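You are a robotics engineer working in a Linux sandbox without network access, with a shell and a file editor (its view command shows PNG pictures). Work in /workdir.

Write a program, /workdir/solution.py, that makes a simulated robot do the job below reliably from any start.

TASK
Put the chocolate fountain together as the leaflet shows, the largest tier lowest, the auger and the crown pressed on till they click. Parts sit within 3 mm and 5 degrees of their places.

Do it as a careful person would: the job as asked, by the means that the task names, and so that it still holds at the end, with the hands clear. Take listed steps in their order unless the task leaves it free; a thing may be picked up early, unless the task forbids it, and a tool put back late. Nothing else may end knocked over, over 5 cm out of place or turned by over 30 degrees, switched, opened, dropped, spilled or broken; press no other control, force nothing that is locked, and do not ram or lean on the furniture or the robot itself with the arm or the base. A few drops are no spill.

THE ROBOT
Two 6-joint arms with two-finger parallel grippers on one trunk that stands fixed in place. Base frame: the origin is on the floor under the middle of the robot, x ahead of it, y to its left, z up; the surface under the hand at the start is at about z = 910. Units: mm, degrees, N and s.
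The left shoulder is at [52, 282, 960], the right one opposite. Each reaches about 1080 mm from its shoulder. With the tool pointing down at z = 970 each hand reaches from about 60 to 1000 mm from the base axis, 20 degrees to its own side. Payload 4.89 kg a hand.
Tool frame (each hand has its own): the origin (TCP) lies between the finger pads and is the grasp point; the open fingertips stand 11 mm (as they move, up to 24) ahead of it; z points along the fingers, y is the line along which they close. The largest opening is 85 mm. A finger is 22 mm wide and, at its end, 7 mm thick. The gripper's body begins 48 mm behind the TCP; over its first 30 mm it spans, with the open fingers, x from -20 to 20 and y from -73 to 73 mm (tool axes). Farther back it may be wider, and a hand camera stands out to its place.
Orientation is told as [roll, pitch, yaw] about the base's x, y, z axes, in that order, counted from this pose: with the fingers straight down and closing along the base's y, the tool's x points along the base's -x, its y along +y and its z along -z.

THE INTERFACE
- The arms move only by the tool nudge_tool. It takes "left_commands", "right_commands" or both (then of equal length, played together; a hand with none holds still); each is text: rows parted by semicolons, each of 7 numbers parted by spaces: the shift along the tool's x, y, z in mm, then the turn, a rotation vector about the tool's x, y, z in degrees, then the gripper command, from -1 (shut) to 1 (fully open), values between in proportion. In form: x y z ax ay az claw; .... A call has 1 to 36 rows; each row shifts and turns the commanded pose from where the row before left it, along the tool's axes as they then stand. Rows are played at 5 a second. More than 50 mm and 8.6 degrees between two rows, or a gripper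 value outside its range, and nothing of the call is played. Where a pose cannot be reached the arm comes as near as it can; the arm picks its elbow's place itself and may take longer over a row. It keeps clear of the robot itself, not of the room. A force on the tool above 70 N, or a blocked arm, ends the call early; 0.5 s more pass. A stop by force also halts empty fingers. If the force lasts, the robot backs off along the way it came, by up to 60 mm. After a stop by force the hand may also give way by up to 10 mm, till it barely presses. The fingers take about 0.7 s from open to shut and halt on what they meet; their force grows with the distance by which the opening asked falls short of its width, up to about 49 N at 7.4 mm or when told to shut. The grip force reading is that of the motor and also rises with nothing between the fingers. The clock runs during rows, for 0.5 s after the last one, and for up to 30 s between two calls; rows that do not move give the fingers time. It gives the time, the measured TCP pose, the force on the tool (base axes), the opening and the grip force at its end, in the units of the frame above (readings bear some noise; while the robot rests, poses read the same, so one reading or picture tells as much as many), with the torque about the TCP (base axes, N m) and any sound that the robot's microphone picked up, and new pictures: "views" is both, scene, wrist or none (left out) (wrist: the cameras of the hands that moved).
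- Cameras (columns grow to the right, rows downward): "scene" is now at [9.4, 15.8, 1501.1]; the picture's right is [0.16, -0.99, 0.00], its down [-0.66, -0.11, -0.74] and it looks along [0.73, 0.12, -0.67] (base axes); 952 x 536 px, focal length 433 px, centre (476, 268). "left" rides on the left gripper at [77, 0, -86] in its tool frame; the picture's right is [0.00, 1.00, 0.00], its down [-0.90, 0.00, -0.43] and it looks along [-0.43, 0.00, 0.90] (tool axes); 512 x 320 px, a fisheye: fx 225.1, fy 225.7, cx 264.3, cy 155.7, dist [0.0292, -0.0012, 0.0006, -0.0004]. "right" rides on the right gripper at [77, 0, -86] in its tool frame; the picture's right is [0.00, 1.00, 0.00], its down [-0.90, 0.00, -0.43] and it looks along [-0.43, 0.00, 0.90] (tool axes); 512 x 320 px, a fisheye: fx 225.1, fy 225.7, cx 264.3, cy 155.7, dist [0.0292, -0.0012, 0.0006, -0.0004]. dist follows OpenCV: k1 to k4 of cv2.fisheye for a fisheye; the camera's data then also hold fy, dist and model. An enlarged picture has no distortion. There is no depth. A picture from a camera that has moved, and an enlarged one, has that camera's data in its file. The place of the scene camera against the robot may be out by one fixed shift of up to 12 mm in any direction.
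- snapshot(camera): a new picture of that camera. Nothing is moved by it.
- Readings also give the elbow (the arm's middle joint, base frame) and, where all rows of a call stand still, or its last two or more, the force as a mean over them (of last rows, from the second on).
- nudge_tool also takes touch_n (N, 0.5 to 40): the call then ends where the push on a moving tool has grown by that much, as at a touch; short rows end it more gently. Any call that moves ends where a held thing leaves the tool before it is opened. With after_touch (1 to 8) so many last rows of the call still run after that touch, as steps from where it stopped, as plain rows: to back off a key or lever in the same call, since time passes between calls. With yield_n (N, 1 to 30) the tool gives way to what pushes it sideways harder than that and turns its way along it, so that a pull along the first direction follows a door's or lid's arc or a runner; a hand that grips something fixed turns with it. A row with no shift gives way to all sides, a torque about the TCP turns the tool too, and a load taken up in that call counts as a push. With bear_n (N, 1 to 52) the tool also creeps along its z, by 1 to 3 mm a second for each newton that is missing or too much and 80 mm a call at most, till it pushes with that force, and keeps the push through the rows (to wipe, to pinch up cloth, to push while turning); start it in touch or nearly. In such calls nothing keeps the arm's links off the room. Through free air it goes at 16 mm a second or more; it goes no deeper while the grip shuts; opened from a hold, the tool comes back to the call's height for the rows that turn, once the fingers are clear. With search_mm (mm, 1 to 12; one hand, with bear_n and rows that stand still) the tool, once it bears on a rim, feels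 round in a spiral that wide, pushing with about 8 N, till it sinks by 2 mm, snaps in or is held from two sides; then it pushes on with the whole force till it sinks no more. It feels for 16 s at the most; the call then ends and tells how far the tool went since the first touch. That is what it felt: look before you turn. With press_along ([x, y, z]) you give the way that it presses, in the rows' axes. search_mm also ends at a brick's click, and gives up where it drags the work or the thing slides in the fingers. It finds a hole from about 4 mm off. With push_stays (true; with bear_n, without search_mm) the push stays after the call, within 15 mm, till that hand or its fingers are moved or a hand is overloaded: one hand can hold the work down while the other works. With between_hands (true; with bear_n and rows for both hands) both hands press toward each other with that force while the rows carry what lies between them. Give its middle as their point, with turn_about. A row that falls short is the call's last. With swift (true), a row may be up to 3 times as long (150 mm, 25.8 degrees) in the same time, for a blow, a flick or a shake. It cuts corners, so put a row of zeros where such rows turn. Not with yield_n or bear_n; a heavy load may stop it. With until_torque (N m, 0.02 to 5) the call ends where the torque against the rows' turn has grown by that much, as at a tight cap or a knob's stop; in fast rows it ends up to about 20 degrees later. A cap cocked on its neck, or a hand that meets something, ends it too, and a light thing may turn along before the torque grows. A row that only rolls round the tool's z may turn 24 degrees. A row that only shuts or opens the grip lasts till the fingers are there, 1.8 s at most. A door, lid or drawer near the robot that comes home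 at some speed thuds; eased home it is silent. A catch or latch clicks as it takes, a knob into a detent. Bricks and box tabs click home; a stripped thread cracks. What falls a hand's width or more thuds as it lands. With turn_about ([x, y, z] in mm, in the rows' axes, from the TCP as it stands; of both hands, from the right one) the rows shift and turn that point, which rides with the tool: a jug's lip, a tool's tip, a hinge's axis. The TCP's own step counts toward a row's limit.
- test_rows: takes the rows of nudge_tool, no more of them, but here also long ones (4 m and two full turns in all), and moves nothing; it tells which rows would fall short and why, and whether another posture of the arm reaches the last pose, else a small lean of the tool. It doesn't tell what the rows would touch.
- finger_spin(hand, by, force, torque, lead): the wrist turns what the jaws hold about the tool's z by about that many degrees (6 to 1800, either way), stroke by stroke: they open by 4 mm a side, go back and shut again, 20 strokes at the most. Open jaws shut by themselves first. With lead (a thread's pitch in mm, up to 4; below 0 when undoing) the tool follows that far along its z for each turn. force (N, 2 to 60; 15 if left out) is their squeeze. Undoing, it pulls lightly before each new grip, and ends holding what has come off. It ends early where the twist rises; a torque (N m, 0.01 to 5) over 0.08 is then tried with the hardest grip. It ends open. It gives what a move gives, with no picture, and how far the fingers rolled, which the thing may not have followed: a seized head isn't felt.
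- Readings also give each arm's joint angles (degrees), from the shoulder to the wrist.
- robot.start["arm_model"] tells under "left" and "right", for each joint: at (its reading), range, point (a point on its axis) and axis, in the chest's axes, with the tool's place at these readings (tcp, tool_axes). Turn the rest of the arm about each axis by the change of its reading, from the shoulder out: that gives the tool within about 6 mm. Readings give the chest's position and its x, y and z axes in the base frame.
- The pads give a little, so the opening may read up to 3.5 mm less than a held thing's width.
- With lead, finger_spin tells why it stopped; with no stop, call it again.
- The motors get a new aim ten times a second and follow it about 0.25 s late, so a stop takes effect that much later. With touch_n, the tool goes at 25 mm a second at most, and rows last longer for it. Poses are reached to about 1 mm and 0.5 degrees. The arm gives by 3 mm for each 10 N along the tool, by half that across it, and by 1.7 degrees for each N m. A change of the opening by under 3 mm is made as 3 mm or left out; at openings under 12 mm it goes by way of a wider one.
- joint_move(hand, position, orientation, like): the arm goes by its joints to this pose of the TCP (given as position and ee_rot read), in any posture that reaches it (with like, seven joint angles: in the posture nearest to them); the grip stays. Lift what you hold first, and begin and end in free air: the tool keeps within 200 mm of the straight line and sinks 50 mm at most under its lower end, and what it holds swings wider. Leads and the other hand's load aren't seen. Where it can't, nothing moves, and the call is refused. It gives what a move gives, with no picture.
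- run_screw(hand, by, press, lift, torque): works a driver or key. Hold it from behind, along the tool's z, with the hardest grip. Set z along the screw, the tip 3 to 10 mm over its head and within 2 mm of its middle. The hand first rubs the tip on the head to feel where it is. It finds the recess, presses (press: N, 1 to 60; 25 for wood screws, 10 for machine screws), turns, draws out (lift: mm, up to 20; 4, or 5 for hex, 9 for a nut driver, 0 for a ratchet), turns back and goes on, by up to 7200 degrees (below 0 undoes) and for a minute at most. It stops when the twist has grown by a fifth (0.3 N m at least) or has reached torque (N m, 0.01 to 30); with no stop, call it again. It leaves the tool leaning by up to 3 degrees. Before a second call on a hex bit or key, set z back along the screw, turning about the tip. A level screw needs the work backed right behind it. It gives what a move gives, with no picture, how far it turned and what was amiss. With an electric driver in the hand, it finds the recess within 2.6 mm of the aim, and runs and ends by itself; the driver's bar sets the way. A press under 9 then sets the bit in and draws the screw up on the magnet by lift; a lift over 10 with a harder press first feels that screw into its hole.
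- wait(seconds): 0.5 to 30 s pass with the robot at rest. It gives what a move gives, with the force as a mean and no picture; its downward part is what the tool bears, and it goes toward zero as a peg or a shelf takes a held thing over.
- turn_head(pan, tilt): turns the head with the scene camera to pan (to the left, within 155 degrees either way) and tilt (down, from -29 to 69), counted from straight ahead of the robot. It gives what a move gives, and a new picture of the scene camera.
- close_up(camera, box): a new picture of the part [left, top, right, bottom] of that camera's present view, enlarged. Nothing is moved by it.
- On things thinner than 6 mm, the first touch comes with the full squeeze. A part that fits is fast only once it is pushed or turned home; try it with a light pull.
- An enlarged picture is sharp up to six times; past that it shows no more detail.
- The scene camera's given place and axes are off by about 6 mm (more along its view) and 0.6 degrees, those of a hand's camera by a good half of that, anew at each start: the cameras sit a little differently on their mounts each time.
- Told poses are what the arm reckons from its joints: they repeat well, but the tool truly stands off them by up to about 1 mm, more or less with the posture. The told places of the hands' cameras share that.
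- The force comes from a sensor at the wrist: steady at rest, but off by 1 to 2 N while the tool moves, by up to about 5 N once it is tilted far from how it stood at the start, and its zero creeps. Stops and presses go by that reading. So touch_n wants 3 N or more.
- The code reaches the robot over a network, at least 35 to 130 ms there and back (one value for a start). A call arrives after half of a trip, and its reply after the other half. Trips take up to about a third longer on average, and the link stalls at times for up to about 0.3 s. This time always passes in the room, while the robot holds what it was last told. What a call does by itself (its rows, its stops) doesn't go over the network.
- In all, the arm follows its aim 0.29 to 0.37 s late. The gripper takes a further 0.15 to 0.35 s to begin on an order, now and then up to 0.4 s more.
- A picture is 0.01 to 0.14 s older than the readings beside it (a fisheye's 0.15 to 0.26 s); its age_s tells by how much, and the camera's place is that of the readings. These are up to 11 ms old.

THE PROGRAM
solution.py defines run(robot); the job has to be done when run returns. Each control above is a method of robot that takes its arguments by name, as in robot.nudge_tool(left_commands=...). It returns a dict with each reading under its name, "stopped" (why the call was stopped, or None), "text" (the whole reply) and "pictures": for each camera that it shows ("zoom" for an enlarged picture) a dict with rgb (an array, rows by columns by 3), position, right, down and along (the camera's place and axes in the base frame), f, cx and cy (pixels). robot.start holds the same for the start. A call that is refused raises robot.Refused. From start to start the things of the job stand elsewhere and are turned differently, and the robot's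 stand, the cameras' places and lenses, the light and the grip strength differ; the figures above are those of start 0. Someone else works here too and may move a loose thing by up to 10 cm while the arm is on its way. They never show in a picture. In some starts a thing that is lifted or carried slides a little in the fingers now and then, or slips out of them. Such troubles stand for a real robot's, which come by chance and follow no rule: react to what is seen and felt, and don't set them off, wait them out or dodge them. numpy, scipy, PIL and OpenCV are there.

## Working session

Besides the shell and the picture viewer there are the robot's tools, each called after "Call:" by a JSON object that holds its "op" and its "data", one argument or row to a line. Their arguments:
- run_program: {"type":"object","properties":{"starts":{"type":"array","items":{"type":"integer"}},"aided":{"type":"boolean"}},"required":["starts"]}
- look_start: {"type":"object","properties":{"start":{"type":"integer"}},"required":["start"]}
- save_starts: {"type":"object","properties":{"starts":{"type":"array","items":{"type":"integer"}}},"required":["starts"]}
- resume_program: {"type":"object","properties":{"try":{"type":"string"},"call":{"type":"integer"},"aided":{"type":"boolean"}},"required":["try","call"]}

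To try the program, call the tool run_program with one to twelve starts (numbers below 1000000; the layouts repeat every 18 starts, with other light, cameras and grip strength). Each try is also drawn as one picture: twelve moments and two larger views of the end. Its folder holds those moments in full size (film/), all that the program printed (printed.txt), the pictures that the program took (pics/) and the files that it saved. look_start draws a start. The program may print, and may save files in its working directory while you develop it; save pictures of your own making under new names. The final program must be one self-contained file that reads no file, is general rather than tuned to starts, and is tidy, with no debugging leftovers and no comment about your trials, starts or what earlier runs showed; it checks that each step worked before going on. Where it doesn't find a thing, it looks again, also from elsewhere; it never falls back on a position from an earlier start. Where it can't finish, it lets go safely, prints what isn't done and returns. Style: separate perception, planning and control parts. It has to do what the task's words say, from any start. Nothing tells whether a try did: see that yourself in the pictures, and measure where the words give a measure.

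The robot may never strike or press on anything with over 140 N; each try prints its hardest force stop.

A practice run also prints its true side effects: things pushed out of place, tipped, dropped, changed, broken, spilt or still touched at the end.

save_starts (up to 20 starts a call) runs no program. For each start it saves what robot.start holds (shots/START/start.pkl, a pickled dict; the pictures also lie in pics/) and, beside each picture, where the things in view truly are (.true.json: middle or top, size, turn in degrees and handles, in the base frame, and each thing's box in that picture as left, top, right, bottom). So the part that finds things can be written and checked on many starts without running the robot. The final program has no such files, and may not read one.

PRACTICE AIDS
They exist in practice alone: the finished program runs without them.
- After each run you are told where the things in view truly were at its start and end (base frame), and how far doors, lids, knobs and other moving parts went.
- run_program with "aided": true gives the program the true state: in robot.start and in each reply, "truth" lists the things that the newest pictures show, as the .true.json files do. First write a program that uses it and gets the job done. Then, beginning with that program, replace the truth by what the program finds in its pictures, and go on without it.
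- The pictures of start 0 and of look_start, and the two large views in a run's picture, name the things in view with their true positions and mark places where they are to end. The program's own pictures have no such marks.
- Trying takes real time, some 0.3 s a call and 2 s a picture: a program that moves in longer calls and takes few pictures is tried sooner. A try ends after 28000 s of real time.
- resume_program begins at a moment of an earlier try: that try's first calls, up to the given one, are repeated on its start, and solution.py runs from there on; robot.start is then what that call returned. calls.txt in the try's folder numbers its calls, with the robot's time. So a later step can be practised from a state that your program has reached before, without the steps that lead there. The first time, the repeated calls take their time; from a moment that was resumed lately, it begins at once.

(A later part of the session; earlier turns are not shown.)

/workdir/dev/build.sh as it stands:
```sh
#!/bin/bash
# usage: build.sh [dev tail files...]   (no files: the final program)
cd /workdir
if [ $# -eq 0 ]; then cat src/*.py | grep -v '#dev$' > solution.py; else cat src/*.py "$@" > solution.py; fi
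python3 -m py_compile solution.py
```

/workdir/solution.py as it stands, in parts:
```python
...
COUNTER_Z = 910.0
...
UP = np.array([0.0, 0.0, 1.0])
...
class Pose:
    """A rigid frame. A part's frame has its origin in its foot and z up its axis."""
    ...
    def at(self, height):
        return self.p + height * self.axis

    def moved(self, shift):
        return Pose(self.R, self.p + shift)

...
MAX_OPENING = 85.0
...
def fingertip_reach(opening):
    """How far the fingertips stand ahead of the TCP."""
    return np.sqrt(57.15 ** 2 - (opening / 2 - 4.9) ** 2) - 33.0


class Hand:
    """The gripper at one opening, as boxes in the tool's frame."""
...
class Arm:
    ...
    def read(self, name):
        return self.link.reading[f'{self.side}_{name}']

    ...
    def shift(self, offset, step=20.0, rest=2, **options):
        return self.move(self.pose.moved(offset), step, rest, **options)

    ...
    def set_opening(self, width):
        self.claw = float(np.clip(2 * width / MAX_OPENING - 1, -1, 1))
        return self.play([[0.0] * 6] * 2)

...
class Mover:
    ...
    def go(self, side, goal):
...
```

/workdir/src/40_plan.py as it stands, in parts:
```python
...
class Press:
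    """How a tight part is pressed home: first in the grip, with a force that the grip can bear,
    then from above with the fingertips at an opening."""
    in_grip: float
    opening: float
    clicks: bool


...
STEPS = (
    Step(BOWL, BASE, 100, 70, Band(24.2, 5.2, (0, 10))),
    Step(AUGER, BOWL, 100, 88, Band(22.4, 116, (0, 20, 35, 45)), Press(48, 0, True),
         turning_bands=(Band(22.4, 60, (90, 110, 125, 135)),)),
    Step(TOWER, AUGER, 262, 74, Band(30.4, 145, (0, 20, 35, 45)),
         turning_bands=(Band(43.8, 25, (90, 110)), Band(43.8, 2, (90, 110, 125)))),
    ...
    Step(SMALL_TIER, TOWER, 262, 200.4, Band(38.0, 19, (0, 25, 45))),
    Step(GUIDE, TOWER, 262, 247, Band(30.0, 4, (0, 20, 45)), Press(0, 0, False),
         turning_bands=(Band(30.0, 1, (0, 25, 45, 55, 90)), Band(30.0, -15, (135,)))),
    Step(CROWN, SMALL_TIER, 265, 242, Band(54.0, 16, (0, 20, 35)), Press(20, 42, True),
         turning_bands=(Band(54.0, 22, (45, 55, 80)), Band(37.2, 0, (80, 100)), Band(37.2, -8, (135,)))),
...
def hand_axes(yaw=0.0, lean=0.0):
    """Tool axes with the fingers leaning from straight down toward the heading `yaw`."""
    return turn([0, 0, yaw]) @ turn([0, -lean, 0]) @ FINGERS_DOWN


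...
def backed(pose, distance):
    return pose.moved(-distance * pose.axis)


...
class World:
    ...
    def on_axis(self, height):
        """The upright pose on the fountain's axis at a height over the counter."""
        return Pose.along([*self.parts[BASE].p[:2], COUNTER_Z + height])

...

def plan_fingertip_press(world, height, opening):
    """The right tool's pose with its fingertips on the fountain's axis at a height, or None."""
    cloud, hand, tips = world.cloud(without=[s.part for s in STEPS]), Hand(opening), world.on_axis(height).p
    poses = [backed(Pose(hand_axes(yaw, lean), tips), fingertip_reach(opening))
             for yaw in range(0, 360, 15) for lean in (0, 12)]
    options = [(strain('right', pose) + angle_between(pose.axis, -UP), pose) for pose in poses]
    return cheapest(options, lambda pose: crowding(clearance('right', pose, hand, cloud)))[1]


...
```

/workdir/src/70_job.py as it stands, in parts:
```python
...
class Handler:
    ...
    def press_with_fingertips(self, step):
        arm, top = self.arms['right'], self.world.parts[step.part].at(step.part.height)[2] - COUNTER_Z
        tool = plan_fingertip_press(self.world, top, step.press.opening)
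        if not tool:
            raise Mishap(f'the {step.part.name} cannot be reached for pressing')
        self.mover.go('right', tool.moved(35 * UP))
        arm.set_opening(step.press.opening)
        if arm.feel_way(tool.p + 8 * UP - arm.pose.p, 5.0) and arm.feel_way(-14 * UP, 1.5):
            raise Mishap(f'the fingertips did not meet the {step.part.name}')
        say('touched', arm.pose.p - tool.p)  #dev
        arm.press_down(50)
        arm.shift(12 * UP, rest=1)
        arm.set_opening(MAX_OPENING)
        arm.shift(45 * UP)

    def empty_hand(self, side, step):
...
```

```bash
cd /workdir; python3 - <<'E'
import re
p='src/40_plan.py';s=open(p).read()
s=s.replace('''    """How a tight part is pressed home: first in the grip, with a force that the grip can bear,
    then from above with the fingertips at an opening."""
    in_grip: float
    opening: float
''','''    """How a tight part is pressed home: first in the grip, with a force that the grip can bear,
    then with the shut fingertips on the face that lies at a height over the part's foot."""
    in_grip: float
    face: float
''')
s=s.replace("Press(48, 0, True)","Press(48, 174, True)").replace("Press(0, 0, False)","Press(0, 18, False)").replace("Press(20, 42, True)","Press(20, 26.3, True)")
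s=s.replace('''def plan_fingertip_press(world, height, opening):
    """The right tool's pose with its fingertips on the fountain's axis at a height, or None."""
    cloud, hand, tips = world.cloud(without=[s.part for s in STEPS]), Hand(opening), world.on_axis(height).p
    poses = [backed(Pose(hand_axes(yaw, lean), tips), fingertip_reach(opening))
''','''def plan_fingertip_press(world, height):
    """The right tool's pose with its shut fingertips on the fountain's axis at a height, or None."""
    cloud, hand, tips = world.cloud(without=[s.part for s in STEPS]), Hand(0), world.on_axis(height).p
    poses = [backed(Pose(hand_axes(yaw, lean), tips), fingertip_reach(0))
''')
open(p,'w').write(s)
p='src/70_job.py';s=open(p).read()
s=s.replace('''        arm, top = self.arms['right'], self.world.parts[step.part].at(step.part.height)[2] - COUNTER_Z
        tool = plan_fingertip_press(self.world, top, step.press.opening)
''','''        arm, face = self.arms['right'], self.world.parts[step.part].at(step.press.face)
        tool = plan_fingertip_press(self.world, face[2] - COUNTER_Z)
''')
s=s.replace('''        self.mover.go('right', tool.moved(35 * UP))
        arm.set_opening(step.press.opening)
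''','''        self.mover.go('right', tool.moved(40 * UP))
        arm.set_opening(0)
''')
s=s.replace('''        arm.shift(12 * UP, rest=1)
        arm.set_opening(MAX_OPENING)
        arm.shift(45 * UP)
''','''        arm.shift(30 * UP, rest=1)
        arm.set_opening(MAX_OPENING)
        arm.shift(30 * UP)
''')
open(p,'w').write(s)
E
dev/build.sh dev/dbg.py; grep -n "def run" solution.py; cat src/20_camera.py src/30_fit.py
```

```text
1993:def run(robot):


# =============================================================================
# Perception: pictures and calibration
# =============================================================================

class View:
    """A picture with its camera. `mount` corrects the told place of the camera."""

    def __init__(self, camera, picture, mount=IDENTITY):
        self.camera = camera
        self.rgb = np.asarray(picture['rgb'])
        axes = np.column_stack([picture[k] for k in ('right', 'down', 'along')])
        self.told = Pose(Rotation.from_matrix(axes).as_matrix(), np.array(picture['position'], float))
        self.pose = self.told @ mount
        self.f = np.array([picture['f'], picture.get('fy', picture['f'])], float)
        self.centre = np.array([picture['cx'], picture['cy']], float) - 0.5
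        self.dist = picture.get('dist')
        self.size = np.array(self.rgb.shape[1::-1])
        self.cache = {}

    def project(self, points):
        """Pixels of points; those behind the camera land far outside the picture."""
        local = (np.asarray(points, float) - self.pose.p) @ self.pose.R
        if self.dist is None:
            plane = local[..., :2] / np.maximum(local[..., 2:], 1e-3)
        else:
            radius = np.maximum(np.linalg.norm(local[..., :2], axis=-1, keepdims=True), 1e-9)
            theta = np.arctan2(radius, local[..., 2:])
            bent = theta * (1 + sum(k * theta ** (2 * i + 2) for i, k in enumerate(self.dist)))
            plane = local[..., :2] * bent / radius
        return plane * self.f + self.centre

    def shows(self, pixels, margin=0.0):
        return np.all((pixels >= margin) & (pixels <= self.size - 1 - margin), axis=-1)

    def scale_at(self, point):
        """Pixels for each mm at a point."""
        return self.f[0] / max((point - self.pose.p) @ self.pose.axis, 1.0)

    def plane_texture(self, grid):
        """The fine texture at a grid of points, and where that lies in the picture."""
        pixels = self.project(grid).astype(np.float32)
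        grey = cv2.cvtColor(self.rgb, cv2.COLOR_RGB2GRAY).astype(np.float32)
        scale = self.scale_at(grid[grid.shape[0] // 2, grid.shape[1] // 2])
        grey = cv2.GaussianBlur(grey, (0, 0), max(0.5 * scale, 0.4))
        flat = cv2.remap(grey, pixels[..., 0], pixels[..., 1], cv2.INTER_LINEAR)
        texture = cv2.GaussianBlur(flat, (0, 0), 0.8) - cv2.GaussianBlur(flat, (0, 0), 4.0)
        return texture, self.shows(pixels, 8)


def counter_grid(height):
    """Points 1 mm apart on the counter's plane in front of the robot."""
    x, y = np.meshgrid(np.arange(330.0, 1000.0), np.arange(-620.0, 620.0), indexing='ij')
    return np.dstack([x, y, np.full_like(x, height)])


def match_textures(first, second, reach, half=16):
    """Grid places of patches of one counter texture, and of the same patches in another."""
    (texture_a, valid_a), (texture_b, valid_b) = first, second
    wide = half + reach
    matches = []
    for i in range(wide, texture_a.shape[0] - wide, 24):
        for j in range(wide, texture_a.shape[1] - wide, 24):
            near = np.s_[i - half:i + half + 1, j - half:j + half + 1]
            if not (valid_a[near].all() and valid_b[near].all()) or np.median(np.abs(texture_a[near])) < 2:
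                continue
            window = texture_b[i - wide:i + wide + 1, j - wide:j + wide + 1]
            likeness = cv2.matchTemplate(window, texture_a[near], cv2.TM_CCOEFF_NORMED)
            a, b = np.unravel_index(likeness.argmax(), likeness.shape)
            if likeness[a, b] < 0.6 or not (0 < a < 2 * reach and 0 < b < 2 * reach):
                continue
            lines = likeness[a - 1:a + 2, b], likeness[a, b - 1:b + 2]
            bends = [2 * s[1] - s[0] - s[2] for s in lines]
            if min(bends) > 0.04:
                fine = [(s[2] - s[0]) / (2 * bend) for s, bend in zip(lines, bends)]
                matches.append([i, j, i + a - reach + fine[0], j + b - reach + fine[1]])
    return np.array(matches).reshape(-1, 2, 2)


def calibrate(views):
    """Mount corrections, by camera, under which all views agree on the counter's speckle."""
    cameras = sorted({view.camera for view in views})
    spread = {name: [12.0] * 3 + [0.8] * 3 if name == 'scene' else [3.0] * 3 + [0.4] * 3 for name in cameras}
    prior = np.concatenate([spread[name] for name in cameras] + [[0.5]])

    def mounts(x):
        return {name: Pose(turn(x[6 * k + 3:6 * k + 6]), x[6 * k:6 * k + 3]) for k, name in enumerate(cameras)}

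    def gaps(x, pairs):
        mount, height = mounts(x), COUNTER_Z + x[-1]
        result = []
        for pair in pairs:
            hits = []
            for view, rays in pair:
                pose = view.told @ mount[view.camera]
                rays = rays @ pose.R.T
                hits.append(pose.p[:2] + rays[:, :2] * (height - pose.p[2]) / rays[:, 2:])
            result.append(hits[0] - hits[1])
        return result

    def cost(x, pairs, weights):
        return np.concatenate([(g * w[:, None]).ravel() for g, w in zip(gaps(x, pairs), weights)] + [x / prior])

    x = np.zeros(len(prior))
    for reach, tolerances in ((40, (20, 8, 3, 1.5)), (4, (1.0, 0.6))):
        grid = counter_grid(COUNTER_Z + x[-1])
        for view in views:
            view.pose = view.told @ mounts(x)[view.camera]
        textures = [view.plane_texture(grid) for view in views]
        pairs = []
        for a, b in itertools.combinations(range(len(views)), 2):
            matches = match_textures(textures[a], textures[b], reach)
            if len(matches) >= 6:
                points = grid[0, 0] + np.dstack([matches, np.zeros((len(matches), 2))])
                pairs.append([(views[k], (points[:, n] - views[k].pose.p) @ views[k].pose.R)
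                              for n, k in enumerate((a, b))])
        if not pairs:
            break
        for tolerance in tolerances:
            weights = [8 / np.sqrt(len(g) + 20) / (1 + (g ** 2).sum(1) / tolerance ** 2) for g in gaps(x, pairs)]
            x = least_squares(cost, x, args=(pairs, weights), x_scale=prior, max_nfev=5).x
    for view in views:
        view.pose = view.told @ mounts(x)[view.camera]
    return mounts(x)


def join_tiles(tiles):
    """One picture from enlarged pictures that share their camera's place and axes."""
    f = tiles[0]['f']
    lows = np.array([[-t['cx'], -t['cy']] for t in tiles]) * [[f / t['f']] for t in tiles]
    origin = lows.min(0)
    size = tuple(int(v) for v in lows.max(0) - origin + tiles[0]['rgb'].shape[1::-1])
    whole = np.zeros((size[1], size[0], 3), np.uint8)
    for tile, low in zip(tiles, lows):
        placing = np.column_stack([np.eye(2) * f / tile['f'], low - origin])
        cv2.warpAffine(np.asarray(tile['rgb']), placing, size, whole, cv2.INTER_CUBIC, cv2.BORDER_TRANSPARENT)
    return dict(tiles[0], rgb=whole, cx=-origin[0], cy=-origin[1])


# =============================================================================
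# Perception: fitting a part's outline to the edges in pictures
# =============================================================================

SEEN = 0.25  # the least match of a part that is really there


@dataclass(frozen=True)
class Doubt:
    """How far off a guessed pose may be."""
    sideways: float
    height: float
    tilt: float

    def spread(self, shape):
        return np.array([self.sideways, self.sideways, self.height, self.tilt, self.tilt, 12.0 if shape.spins else 1e-3])


@dataclass(frozen=True)
class Fit:
    """A fitted pose. `match` is the share of the outline that lies on clear edges."""
    pose: Pose
    match: float
    by_view: tuple = ()  #dev


def shades(view):
    """The picture, smoothed and with its dark tones spread."""
    if 'shades' not in view.cache:
        view.cache['shades'] = cv2.GaussianBlur(np.sqrt(view.rgb.astype(np.float32) + 8), (0, 0), 0.6)
    return view.cache['shades']


def edges_across(view, pixels, tangents, reach, scale):
    """For each pixel, the offsets (in pixels) and clearness (0 to 1) of the best edges across its tangent."""
    window = int(max(6, 2.0 * scale))
    offsets = np.arange(-int(reach) - window, int(reach) + window + 1, dtype=np.float32)
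    normals = tangents[:, ::-1] * [-1, 1]
    lines = (pixels[:, None] + offsets[:, None] * normals[:, None]).astype(np.float32)
    colour = 0
    for along in np.linspace(-1, 1, 5) * max(2.5, 0.8 * scale):
        at = lines + (along * tangents[:, None]).astype(np.float32)
        colour = colour + cv2.remap(shades(view), at, None, cv2.INTER_LINEAR, borderMode=cv2.BORDER_REPLICATE) / 5
    slope = np.linalg.norm(colour[:, 2:] - colour[:, :-2], axis=-1)
    usual = cv2.blur(slope, (2 * window + 1, 1)) + 0.12
    left, mid, right = (slope[:, window - 1 + k:slope.shape[1] - window + k + 1][:, :-1] for k in (-1, 0, 1))
    usual = usual[:, window - 1:window - 1 + mid.shape[1]]
    clear = np.where((mid > left) & (mid >= right), np.clip((mid / usual - 1.1) / 1.4, 0, 1), 0)
    place = offsets[window:window + mid.shape[1]] + (right - left) / (2 * np.maximum(2 * mid - left - right, 1e-6))
    best = np.argsort(-clear - 1e-3 * mid * (clear > 0), axis=1)[:, :4]
    return np.take_along_axis(place, best, 1), np.take_along_axis(clear, best, 1)


def even_weights(pixels, spacing):
    """Weights under which each stretch of an outline's picture counts once, however it is foreshortened."""
    x, y = (pixels / spacing).astype(np.float32).T
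    return 1 / (np.maximum(1 - ((x - x[:, None]) ** 2 + (y - y[:, None]) ** 2) / 2, 0).sum(1) / 2)


def measure(shape, pose, view, reach, covers):
    """How the outline's points move with the pose, and where edges lie across them (in mm)."""
    eye, middle = view.pose.p, shape.middle(pose)
    if not view.shows(view.project(middle), -shape.bulk_radius * view.scale_at(middle)):
        return None
    spacing = max(1.2, shape.radius / 25, shape.height / 70)
    points, tangents = shape.outline(pose, eye, spacing)
    keep = view.shows(view.project(points), 3)
    for cover, place in covers:
        if cover.may_hide(place, middle, shape.bulk_radius, eye):
            keep &= ~cover.hides(place.inverse()(points), place.inverse()(eye))
    if keep.sum() < 25:
        return None
    points, tangents = points[keep], tangents[keep]
    pixels = view.project(points)
    ahead = unit(view.project(points + 0.05 * tangents) - pixels)
    across = unit(np.cross(points - eye, tangents))
    gain = ((view.project(points + 0.05 * across) - pixels) * ahead[:, ::-1] * [-1, 1]).sum(1) / 0.05
    scale = view.scale_at(middle)
    offsets, clear = edges_across(view, pixels, ahead, max(reach * scale, 4), scale)
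    motion = np.hstack([across, np.radians(np.cross(points - middle, across) @ pose.R)])
    blur = np.full(len(points), max(0.22, 0.7 / scale, shape.radius / 250))
    return motion, offsets / gain[:, None], clear, blur, even_weights(pixels, spacing * scale)


def agreement(shifts, offsets, clear, blur):
    """How well each shifted outline point meets each of its edges."""
    return clear * np.exp(-0.5 * ((shifts[..., None] - offsets) / blur[:, None]) ** 2)


def best_change(motion, offsets, clear, blur, weights, spread, home, tries):
    """The small change of pose that brings most of the outline onto edges, held loosely to `home`."""
    changes = np.random.default_rng(0).normal(size=(tries, 6)) * spread * 0.8
    changes[0] = 0
    widths = (1.0, 0.7, 0.5, 0.35, 0, 0, 0) if tries > 1 else (0.35, 0, 0, 0)
    stiffness = 6.0 / spread ** 2
    clear = clear * (weights / weights.mean())[:, None]

    def merit(width):
        on_edges = agreement(changes @ motion.T, offsets, clear, np.maximum(blur, width)).max(-1).sum(1)
        return on_edges - 0.5 * (stiffness * (changes - home) ** 2).sum(1) * 0.3

    changes = changes[np.argsort(-merit(1.0))[:16]]
    for width in widths:
        soft = np.maximum(blur, width)
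        weight = agreement(changes @ motion.T, offsets, clear, soft)
        nearest = weight.argmax(-1)[..., None]
        target = np.take_along_axis(np.broadcast_to(offsets, weight.shape), nearest, -1)[..., 0]
        weight = np.take_along_axis(weight, nearest, -1)[..., 0] / soft ** 2
        normal = np.einsum('ni,sn,nj->sij', motion, weight, motion, optimize=True) + np.diag(stiffness)
        changes = np.linalg.solve(normal, ((weight * target) @ motion + stiffness * home)[..., None])[..., 0]
    return changes[merit(0).argmax()]


def fit_part(shape, guess, views, doubt, covers=()):
    """Fit a part's pose near a guess. `covers` are (solid, pose) that may hide some of it."""
    spread = doubt.spread(shape)
    reach = float(np.clip(2 * max(doubt.sideways, doubt.height / 2, np.radians(doubt.tilt) * shape.height / 2), 2, 10))
    pose, total = guess, np.zeros(6)
    for narrowing, tries in ((1.0, 300), (0.4, 60), (0.2, 1), (0.2, 0)):
        measured = [measure(shape, pose, view, max(reach * narrowing, 2.0), covers) for view in views]
        if not any(measured):
            return Fit(guess, 0.0)
        columns = [np.concatenate(column) for column in zip(*filter(None, measured))]
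        if not tries:
            break
        change = best_change(*columns, spread, -total, tries)
        total += change
        middle = shape.middle(pose)
        pose = pose.turned(turn(pose.R @ change[3:]), middle).moved(change[:3])
    motion, offsets, clear, blur, weights = columns
    match = agreement(np.zeros(len(motion)), offsets, clear, blur).max(-1) @ weights / (weights.sum() + 20)
    return Fit(pose, float(match), tuple(agreement(np.zeros(len(m[0])), *m[1:4]).max(-1) @ m[4] / (m[4].sum() + 20) if m else 0 for m in measured))  #dev
    return Fit(pose, float(match))


def best_of(fits):
    return max(fits, key=lambda fit: fit.match, default=Fit(IDENTITY, 0.0))


def spun(shape, pose):
    """The pose turned every way about its own axis, for a part on which that shows."""
    return [pose @ Pose(turn([0, 0, spin]), np.zeros(3)) for spin in (range(0, 360, 30) if shape.spins else [0])]


def fit_resting(shape, guesses, views, covers):
    """Fit a part that lies on the counter or the board; what nearly stands upright is set upright."""
    fit = best_of(fit_part(shape, guess, views, Doubt(3.0, 1.5, 5.0), covers) for guess in guesses)
    fit = best_of([fit, fit_part(shape, fit.pose, views, Doubt(1.5, 1.5, 3.0), covers)])
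    if fit.pose.tilt < 1.5:
        upright = fit.pose.turned(swing(fit.pose.axis, UP), shape.middle(fit.pose))
        fit = fit_part(shape, upright, views, Doubt(1.0, 1.0, 0.3), covers)
    return fit


def fit_in_view(shape, guess, view, tilt, covers):
    """Fit a part in one view whose camera may stand some mm off."""
    level = swing(UP, unit(shape.middle(guess) - view.pose.p))
    shifts = [level @ [x, y, 0] for x in (0, -4, 4) for y in (0, -4, 4)]
    fits = [fit_part(shape, guess.moved(shift), [view], Doubt(1.6, 1.6, tilt), covers) for shift in shifts]
    return max(fits, key=lambda fit: fit.match - 0.006 * np.linalg.norm(fit.pose.p - guess.p))


def triangulate(shape, rough, views, tilt, covers):
    """Refine a fit to where the lines of sight cross, each view being fitted alone.

    Returns the fit, and (view, pose) for each view that shows the part.
    """
    own = [(view, fit_in_view(shape, rough.pose, view, tilt, covers)) for view in views]
    say('   own', *[f'{view.camera} {fit.pose.p - rough.pose.p} {fit.match:.2f}' for view, fit in own])  #dev
    own = [(view, fit) for view, fit in own if fit.match > SEEN]
    poses = [rough.pose] + [fit.pose for _, fit in own]
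    middles, axes = np.array([shape.middle(pose) for pose in poses]), np.array([pose.axis for pose in poses])
    sights = [unit(shape.middle(fit.pose) - view.pose.p) for view, fit in own]
    across = np.array([np.eye(3)] + [np.eye(3) - 0.97 * np.outer(sight, sight) for sight in sights])
    trust = np.array([0.03] + [fit.match for _, fit in own]) ** 2
    misses = np.zeros(len(poses))
    for _ in range(4):
        weights = across * (trust / (1 + (misses / 2.5) ** 2))[:, None, None]
        middle, axis = (np.linalg.solve(weights.sum(0), np.einsum('nij,nj->i', weights, v)) for v in (middles, axes))
        misses = np.linalg.norm(np.einsum('nij,nj->ni', across, middles - middle), axis=1)
    pose = correction(rough.pose, Pose.along(middle - unit(axis) * shape.height / 2, unit(axis))) @ rough.pose
    agreeing = sorted((fit.match for (_, fit), miss in zip(own, misses[1:]) if miss < 4), reverse=True)
    return Fit(pose, max([rough.match, *agreeing[1:]])), [(view, fit.pose) for view, fit in own]


def fit_near(shape, guesses, views, doubt, covers):
    """The best fit of a part near some guesses, in views from different sides."""
    rough = best_of(fit_part(shape, guess, views, doubt, covers) for guess in guesses)
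    return triangulate(shape, rough, views, 1.5, covers)[0]


def agree_on(shape, guess, views, covers):
    """Fit an upright part of known height. Returns the fit, and by camera the shift that makes it show the part there."""
    rough = fit_part(shape, guess, views, Doubt(2.5, 1.0, 0.01), covers)
    fit, own = triangulate(shape, rough, views, 0.01, covers)
    pose = guess.moved((fit.pose.p - guess.p) * [1, 1, 0])
    return Fit(pose, fit.match), {view.camera: pose.p - seen.p for view, seen in own}
```

```bash
cd /workdir; cat src/35_find.py
```

```text
# =============================================================================
# Perception: searching a picture for a part
# =============================================================================

SUPPORTS = (BOARD_Z, COUNTER_Z, COUNTER_Z + 18)


class EdgeMap:
    """How much more than its surroundings each place of a view looks like an edge, by direction,
    and in three more layers how speckled, how white and how colourful it is."""

    directions = 12

    def __init__(self, view):
        self.view = view
        sight = view.pose.R @ [*(view.size / 2 - view.centre) / view.f, 1.0]
        self.shrink = min(1.0, 1.15 / view.scale_at(view.pose.p + sight * (BOARD_Z - view.pose.p[2]) / sight[2]))
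        picture = cv2.resize(shades(view), None, fx=self.shrink, fy=self.shrink, interpolation=cv2.INTER_AREA)
        x, y = np.meshgrid(np.arange(-6.0, 7), np.arange(-6.0, 7))
        layers, slopes = [], []
        for angle in np.arange(self.directions) * np.pi / self.directions:
            along, across = x * np.cos(angle) + y * np.sin(angle), y * np.cos(angle) - x * np.sin(angle)
            kernel = across * np.exp(-0.5 * (across / 0.8) ** 2 - 0.5 * (along / 2.2) ** 2)
            slope = np.sqrt(cv2.filter2D(picture, -1, kernel / np.abs(kernel).sum()) ** 2 @ np.ones(3, np.float32))
            slopes.append(cv2.GaussianBlur(slope, (0, 0), 4.0))
            clear = np.clip((slope / (slopes[-1] + 0.06) - 1.1) / 1.4, 0, 1)
            clear = cv2.GaussianBlur(cv2.dilate(clear, np.ones((3, 3))), (0, 0), 1.0)
            layers.append(clear - cv2.blur(clear, (45, 45)))
        speckle = np.min(slopes, axis=0)
        smooth = cv2.blur(picture, (3, 3))
        light = smooth.min(-1)
        layers += [np.minimum(speckle / np.percentile(speckle, 80), 1), np.minimum(light / np.percentile(light, 90), 1),
                   np.clip(4 * (0.8 - light / smooth.max(-1)), 0, 1)]
        self.rows = len(picture) + 2
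        self.stack = np.vstack([np.pad(layer, 1) for layer in layers]).astype(np.float32)

    def values_at(self, points, layers, shifts):
        view = self.view
        local = [((points - view.pose.p) @ axis).astype(np.float32) + (shifts @ axis).astype(np.float32)[:, None]
                 for axis in view.pose.R.T]
        gain = float(view.f[0] * self.shrink) / np.maximum(local[2], 1.0)
        u, v = (local[k] * gain + float((view.centre[k] + 0.5) * self.shrink + 0.5) for k in (0, 1))
        v = np.clip(v, 0, self.rows - 1) + np.float32(layers * self.rows)
        return cv2.remap(self.stack, u, v, cv2.INTER_NEAREST)

    def score(self, points, tangents, shifts, spacing):
        """The mean evidence along an outline, for each shift of it. Edges of one direction alone count little."""
        pixels = self.view.project(points)
        ahead = self.view.project(points + 0.05 * tangents) - pixels
        angles = np.arctan2(ahead[:, 1], ahead[:, 0])
        weights = even_weights(pixels, spacing * self.view.scale_at(points.mean(0)))
        main = np.angle(np.exp(2j * angles) @ weights) / 2
        groups = np.column_stack([np.cos(angles - main) ** 2, np.sin(angles - main) ** 2]) * weights[:, None]
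        layers = np.round(angles / np.pi * self.directions) % self.directions
        means = self.values_at(points, layers, shifts) @ (groups / groups.sum(0)).astype(np.float32)
        return (means.mean(1) + means.min(1)) / 2

    def speckle(self, points, shifts):
        return self.values_at(points, self.directions, shifts).mean(1)

    def unlikeness(self, shape, pose, shifts):
        """How little the tones along the part's axis are those of white plastic, or of plain steel."""
        body = pose(np.linspace(0.15, 0.85, 7)[:, None] * shape.height * UP)
        white, colourful = (self.values_at(body, self.directions + k, shifts).mean(1) for k in (1, 2))
        if shape.white:
            return 0.4 * (1 - white) + 0.3 * colourful
        return 0.3 * colourful + 0.15 * min(shape.height / 150, 1) * self.speckle(body, shifts)


def shifts_within(reach, pitch):
    steps = [np.arange(-r, r + 0.1, pitch) for r in np.broadcast_to(reach, 2)]
    return np.array([[x, y, 0.0] for x in steps[0] for y in steps[1]])


def find_board(edges):
    """The pose of the middle of the board's top: four edges, plain inside and speckled outside."""
    corners = np.array([[1, 1, 0], [-1, 1, 0], [-1, -1, 0], [1, -1, 0]]) * [*BOARD_HALF, 0]
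    sides = np.roll(corners, -1, 0) - corners
    points = np.vstack([corners + sides * share for share in np.linspace(0.04, 0.96, 24)])
    tangents = np.tile(unit(sides), (24, 1))
    outward = 14 * np.cross(tangents, UP)
    shifts, found = shifts_within((100, 240), 3.0), []
    for yaw, x in itertools.product(np.arange(-8, 8.1, 0.5), (480, 680)):
        pose = Pose(turn([0, 0, yaw]), np.array([x, 60.0, BOARD_Z]))
        scores = edges.score(pose(points), tangents @ pose.R.T, shifts, 8.0)
        scores += edges.speckle(pose(points + outward), shifts) - edges.speckle(pose(points - outward), shifts)
        found.append((scores.max(), pose.moved(shifts[scores.argmax()])))
    return max(found, key=lambda pair: pair[0])[1]


def attitudes(shape, tilts):
    """Rotations that tip the part by these tilts toward all sides, closely enough for a search."""
    result = []
    for tilt in tilts:
        count = int(np.ceil(2 * np.pi * np.sin(np.radians(tilt)) * shape.bulk_radius / 7.0 + 1e-6))
        spins = range(0, 360, 90) if shape.spins else [0]
        result += [turn([0, 0, 360 * k / count]) @ turn([0, tilt, 0]) @ turn([0, 0, spin])
                   for k in range(count) for spin in spins]
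    return result


def resting(shape, rotation, place, support):
    """The pose of the part with its middle over a place and its lowest point on a support."""
    axis = rotation[:, 2]
    return Pose(rotation, np.array([*place[:2], support + shape.depth_below_middle(axis)]) - axis * shape.height / 2)


def likely_poses(shape, edges, region, tilts, support):
    """(score, pose) of the part resting on a support within a region (low and high xy), best first."""
    low, high = np.asarray(region, float)
    counts = np.ceil((high - low) / 150).astype(int)
    reach = (high - low) / counts / 2
    shifts, spacing = shifts_within(reach, 2.5), max(2.5, shape.bulk_radius / 11)
    found = []
    for rotation, tile in itertools.product(attitudes(shape, tilts), np.ndindex(*counts)):
        pose = resting(shape, rotation, low + (2 * np.array(tile) + 1) * reach, support)
        scores = edges.score(*shape.outline(pose, edges.view.pose.p, spacing), shifts, spacing)
        scores -= edges.unlikeness(shape, pose, shifts)
        for _ in range(2):
            found.append((float(scores.max()), pose.moved(shifts[scores.argmax()])))
            scores[np.abs(shifts - shifts[scores.argmax()]).max(1) < 15] = -1
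    return sorted(found, key=lambda pair: -pair[0])


def explained(shape, pose, eye, known):
    """Whether a known part stands where this one would be, or hides it."""
    body = pose(np.linspace(0.1, 0.9, 5)[:, None] * shape.height * UP)
    hidden = np.zeros(len(body), bool)
    for part, place in known.items():
        middle = place.inverse()(shape.middle(pose))
        if part is not BOWL and np.hypot(*middle[:2]) < part.radius and -8 < middle[2] < part.height + 8:
            return True
        points = body if part in (BASE, BOWL) else body + 60 * unit(body - eye)
        hidden |= part.hides(place.inverse()(points), place.inverse()(eye))
    return hidden.all()


def oddness(shape, pose, board):
    """A penalty for what loose parts seldom do: lie tipped, lie off the board, or float over it."""
    middle = board.inverse()(shape.middle(pose))
    beyond = np.abs(middle[:2]) - BOARD_HALF
    floats = beyond.max() < -shape.radius and abs(middle[2] - shape.depth_below_middle(pose.axis)) > 4
    return 0.04 * (pose.tilt > 3) + np.clip(beyond.max(), 0, 120) / 1500 + 0.15 * floats


class Search:
    """Looks for parts in some views, and lets further views help to judge what it finds.

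    `known` are the poses of the parts that are already accounted for.
    """

    def __init__(self, searched, further=()):
        self.maps = [EdgeMap(view) for view in searched]
        self.views = [*searched, *further]

    def board(self):
        return find_board(self.maps[0])

    def candidates(self, shape, edges, region, tilts, support, known):
        chosen = []
        for _, pose in likely_poses(shape, edges, region, tilts, support)[:300]:
            same = [p for p in chosen if np.linalg.norm(shape.middle(p) - shape.middle(pose)) < 15]
            if len(same) < 3 and all(angle_between(p.axis, pose.axis) > 15 for p in same):
                if not explained(shape, pose, edges.view.pose.p, known):
                    chosen.append(pose)
            if len(chosen) == (10 if any(tilts) else 3):
                break
        return chosen

    def fits(self, shape, region, tilts, supports, known):
        """Fits of a part within a region (low and high xy), on each support in turn."""
        doubt, covers = Doubt(2.5, 1.5, 7.0 if any(tilts) else 0.8), list(known.items())
        rough = [(fit_part(shape, pose, [edges.view], doubt, covers), edges) for edges in self.maps
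                 for pose in self.candidates(shape, edges, region, tilts, supports[0], known)]
        found = []
        for first, edges in sorted(rough, key=lambda pair: -pair[0].match)[:3 + len(self.maps)]:
            middle, eye = shape.middle(first.pose), edges.view.pose.p
            lowest = middle[2] - shape.depth_below_middle(first.pose.axis)
            penalty = float(edges.unlikeness(shape, first.pose, np.zeros((1, 3)))[0])
            for support in supports:
                guess = first.pose.moved((middle - eye) / (middle - eye)[2] * (support - lowest))
                fit = fit_part(shape, guess, self.views, doubt, covers)
                if not explained(shape, fit.pose, eye, known):
                    found.append(Fit(fit.pose, fit.match - penalty))
        return found

    def standing(self, shape, board, height):
        """The best fit of the base or the bowl, upright at a height over the counter."""
        region = board.p[:2] + [[-160, -620], [200, -240]]
        return best_of(self.fits(shape, region, (0,), (COUNTER_Z + height,), {}))

    def loose(self, shape, board, known):
        """The places where a loose part may lie, best first."""

        def judged(region, tilts):
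            return [Fit(fit.pose, fit.match - oddness(shape, fit.pose, board))
                    for fit in self.fits(shape, region, tilts, SUPPORTS, known)]

        region = board.p[:2] + [[-140, -560], [300, 400]]
        found = judged(region, (0,))
        if best_of(found).match > 0.3:
            region = best_of(found).pose.p[:2] + [[-30, -30], [30, 30]]
        places = []
        for fit in sorted(found + judged(region, shape.rests), key=lambda fit: -fit.match):
            if fit.match > 0.08 and all(np.linalg.norm(shape.middle(fit.pose) - shape.middle(p)) > 25 for p in places):
                places.append(fit.pose)
        return places
```

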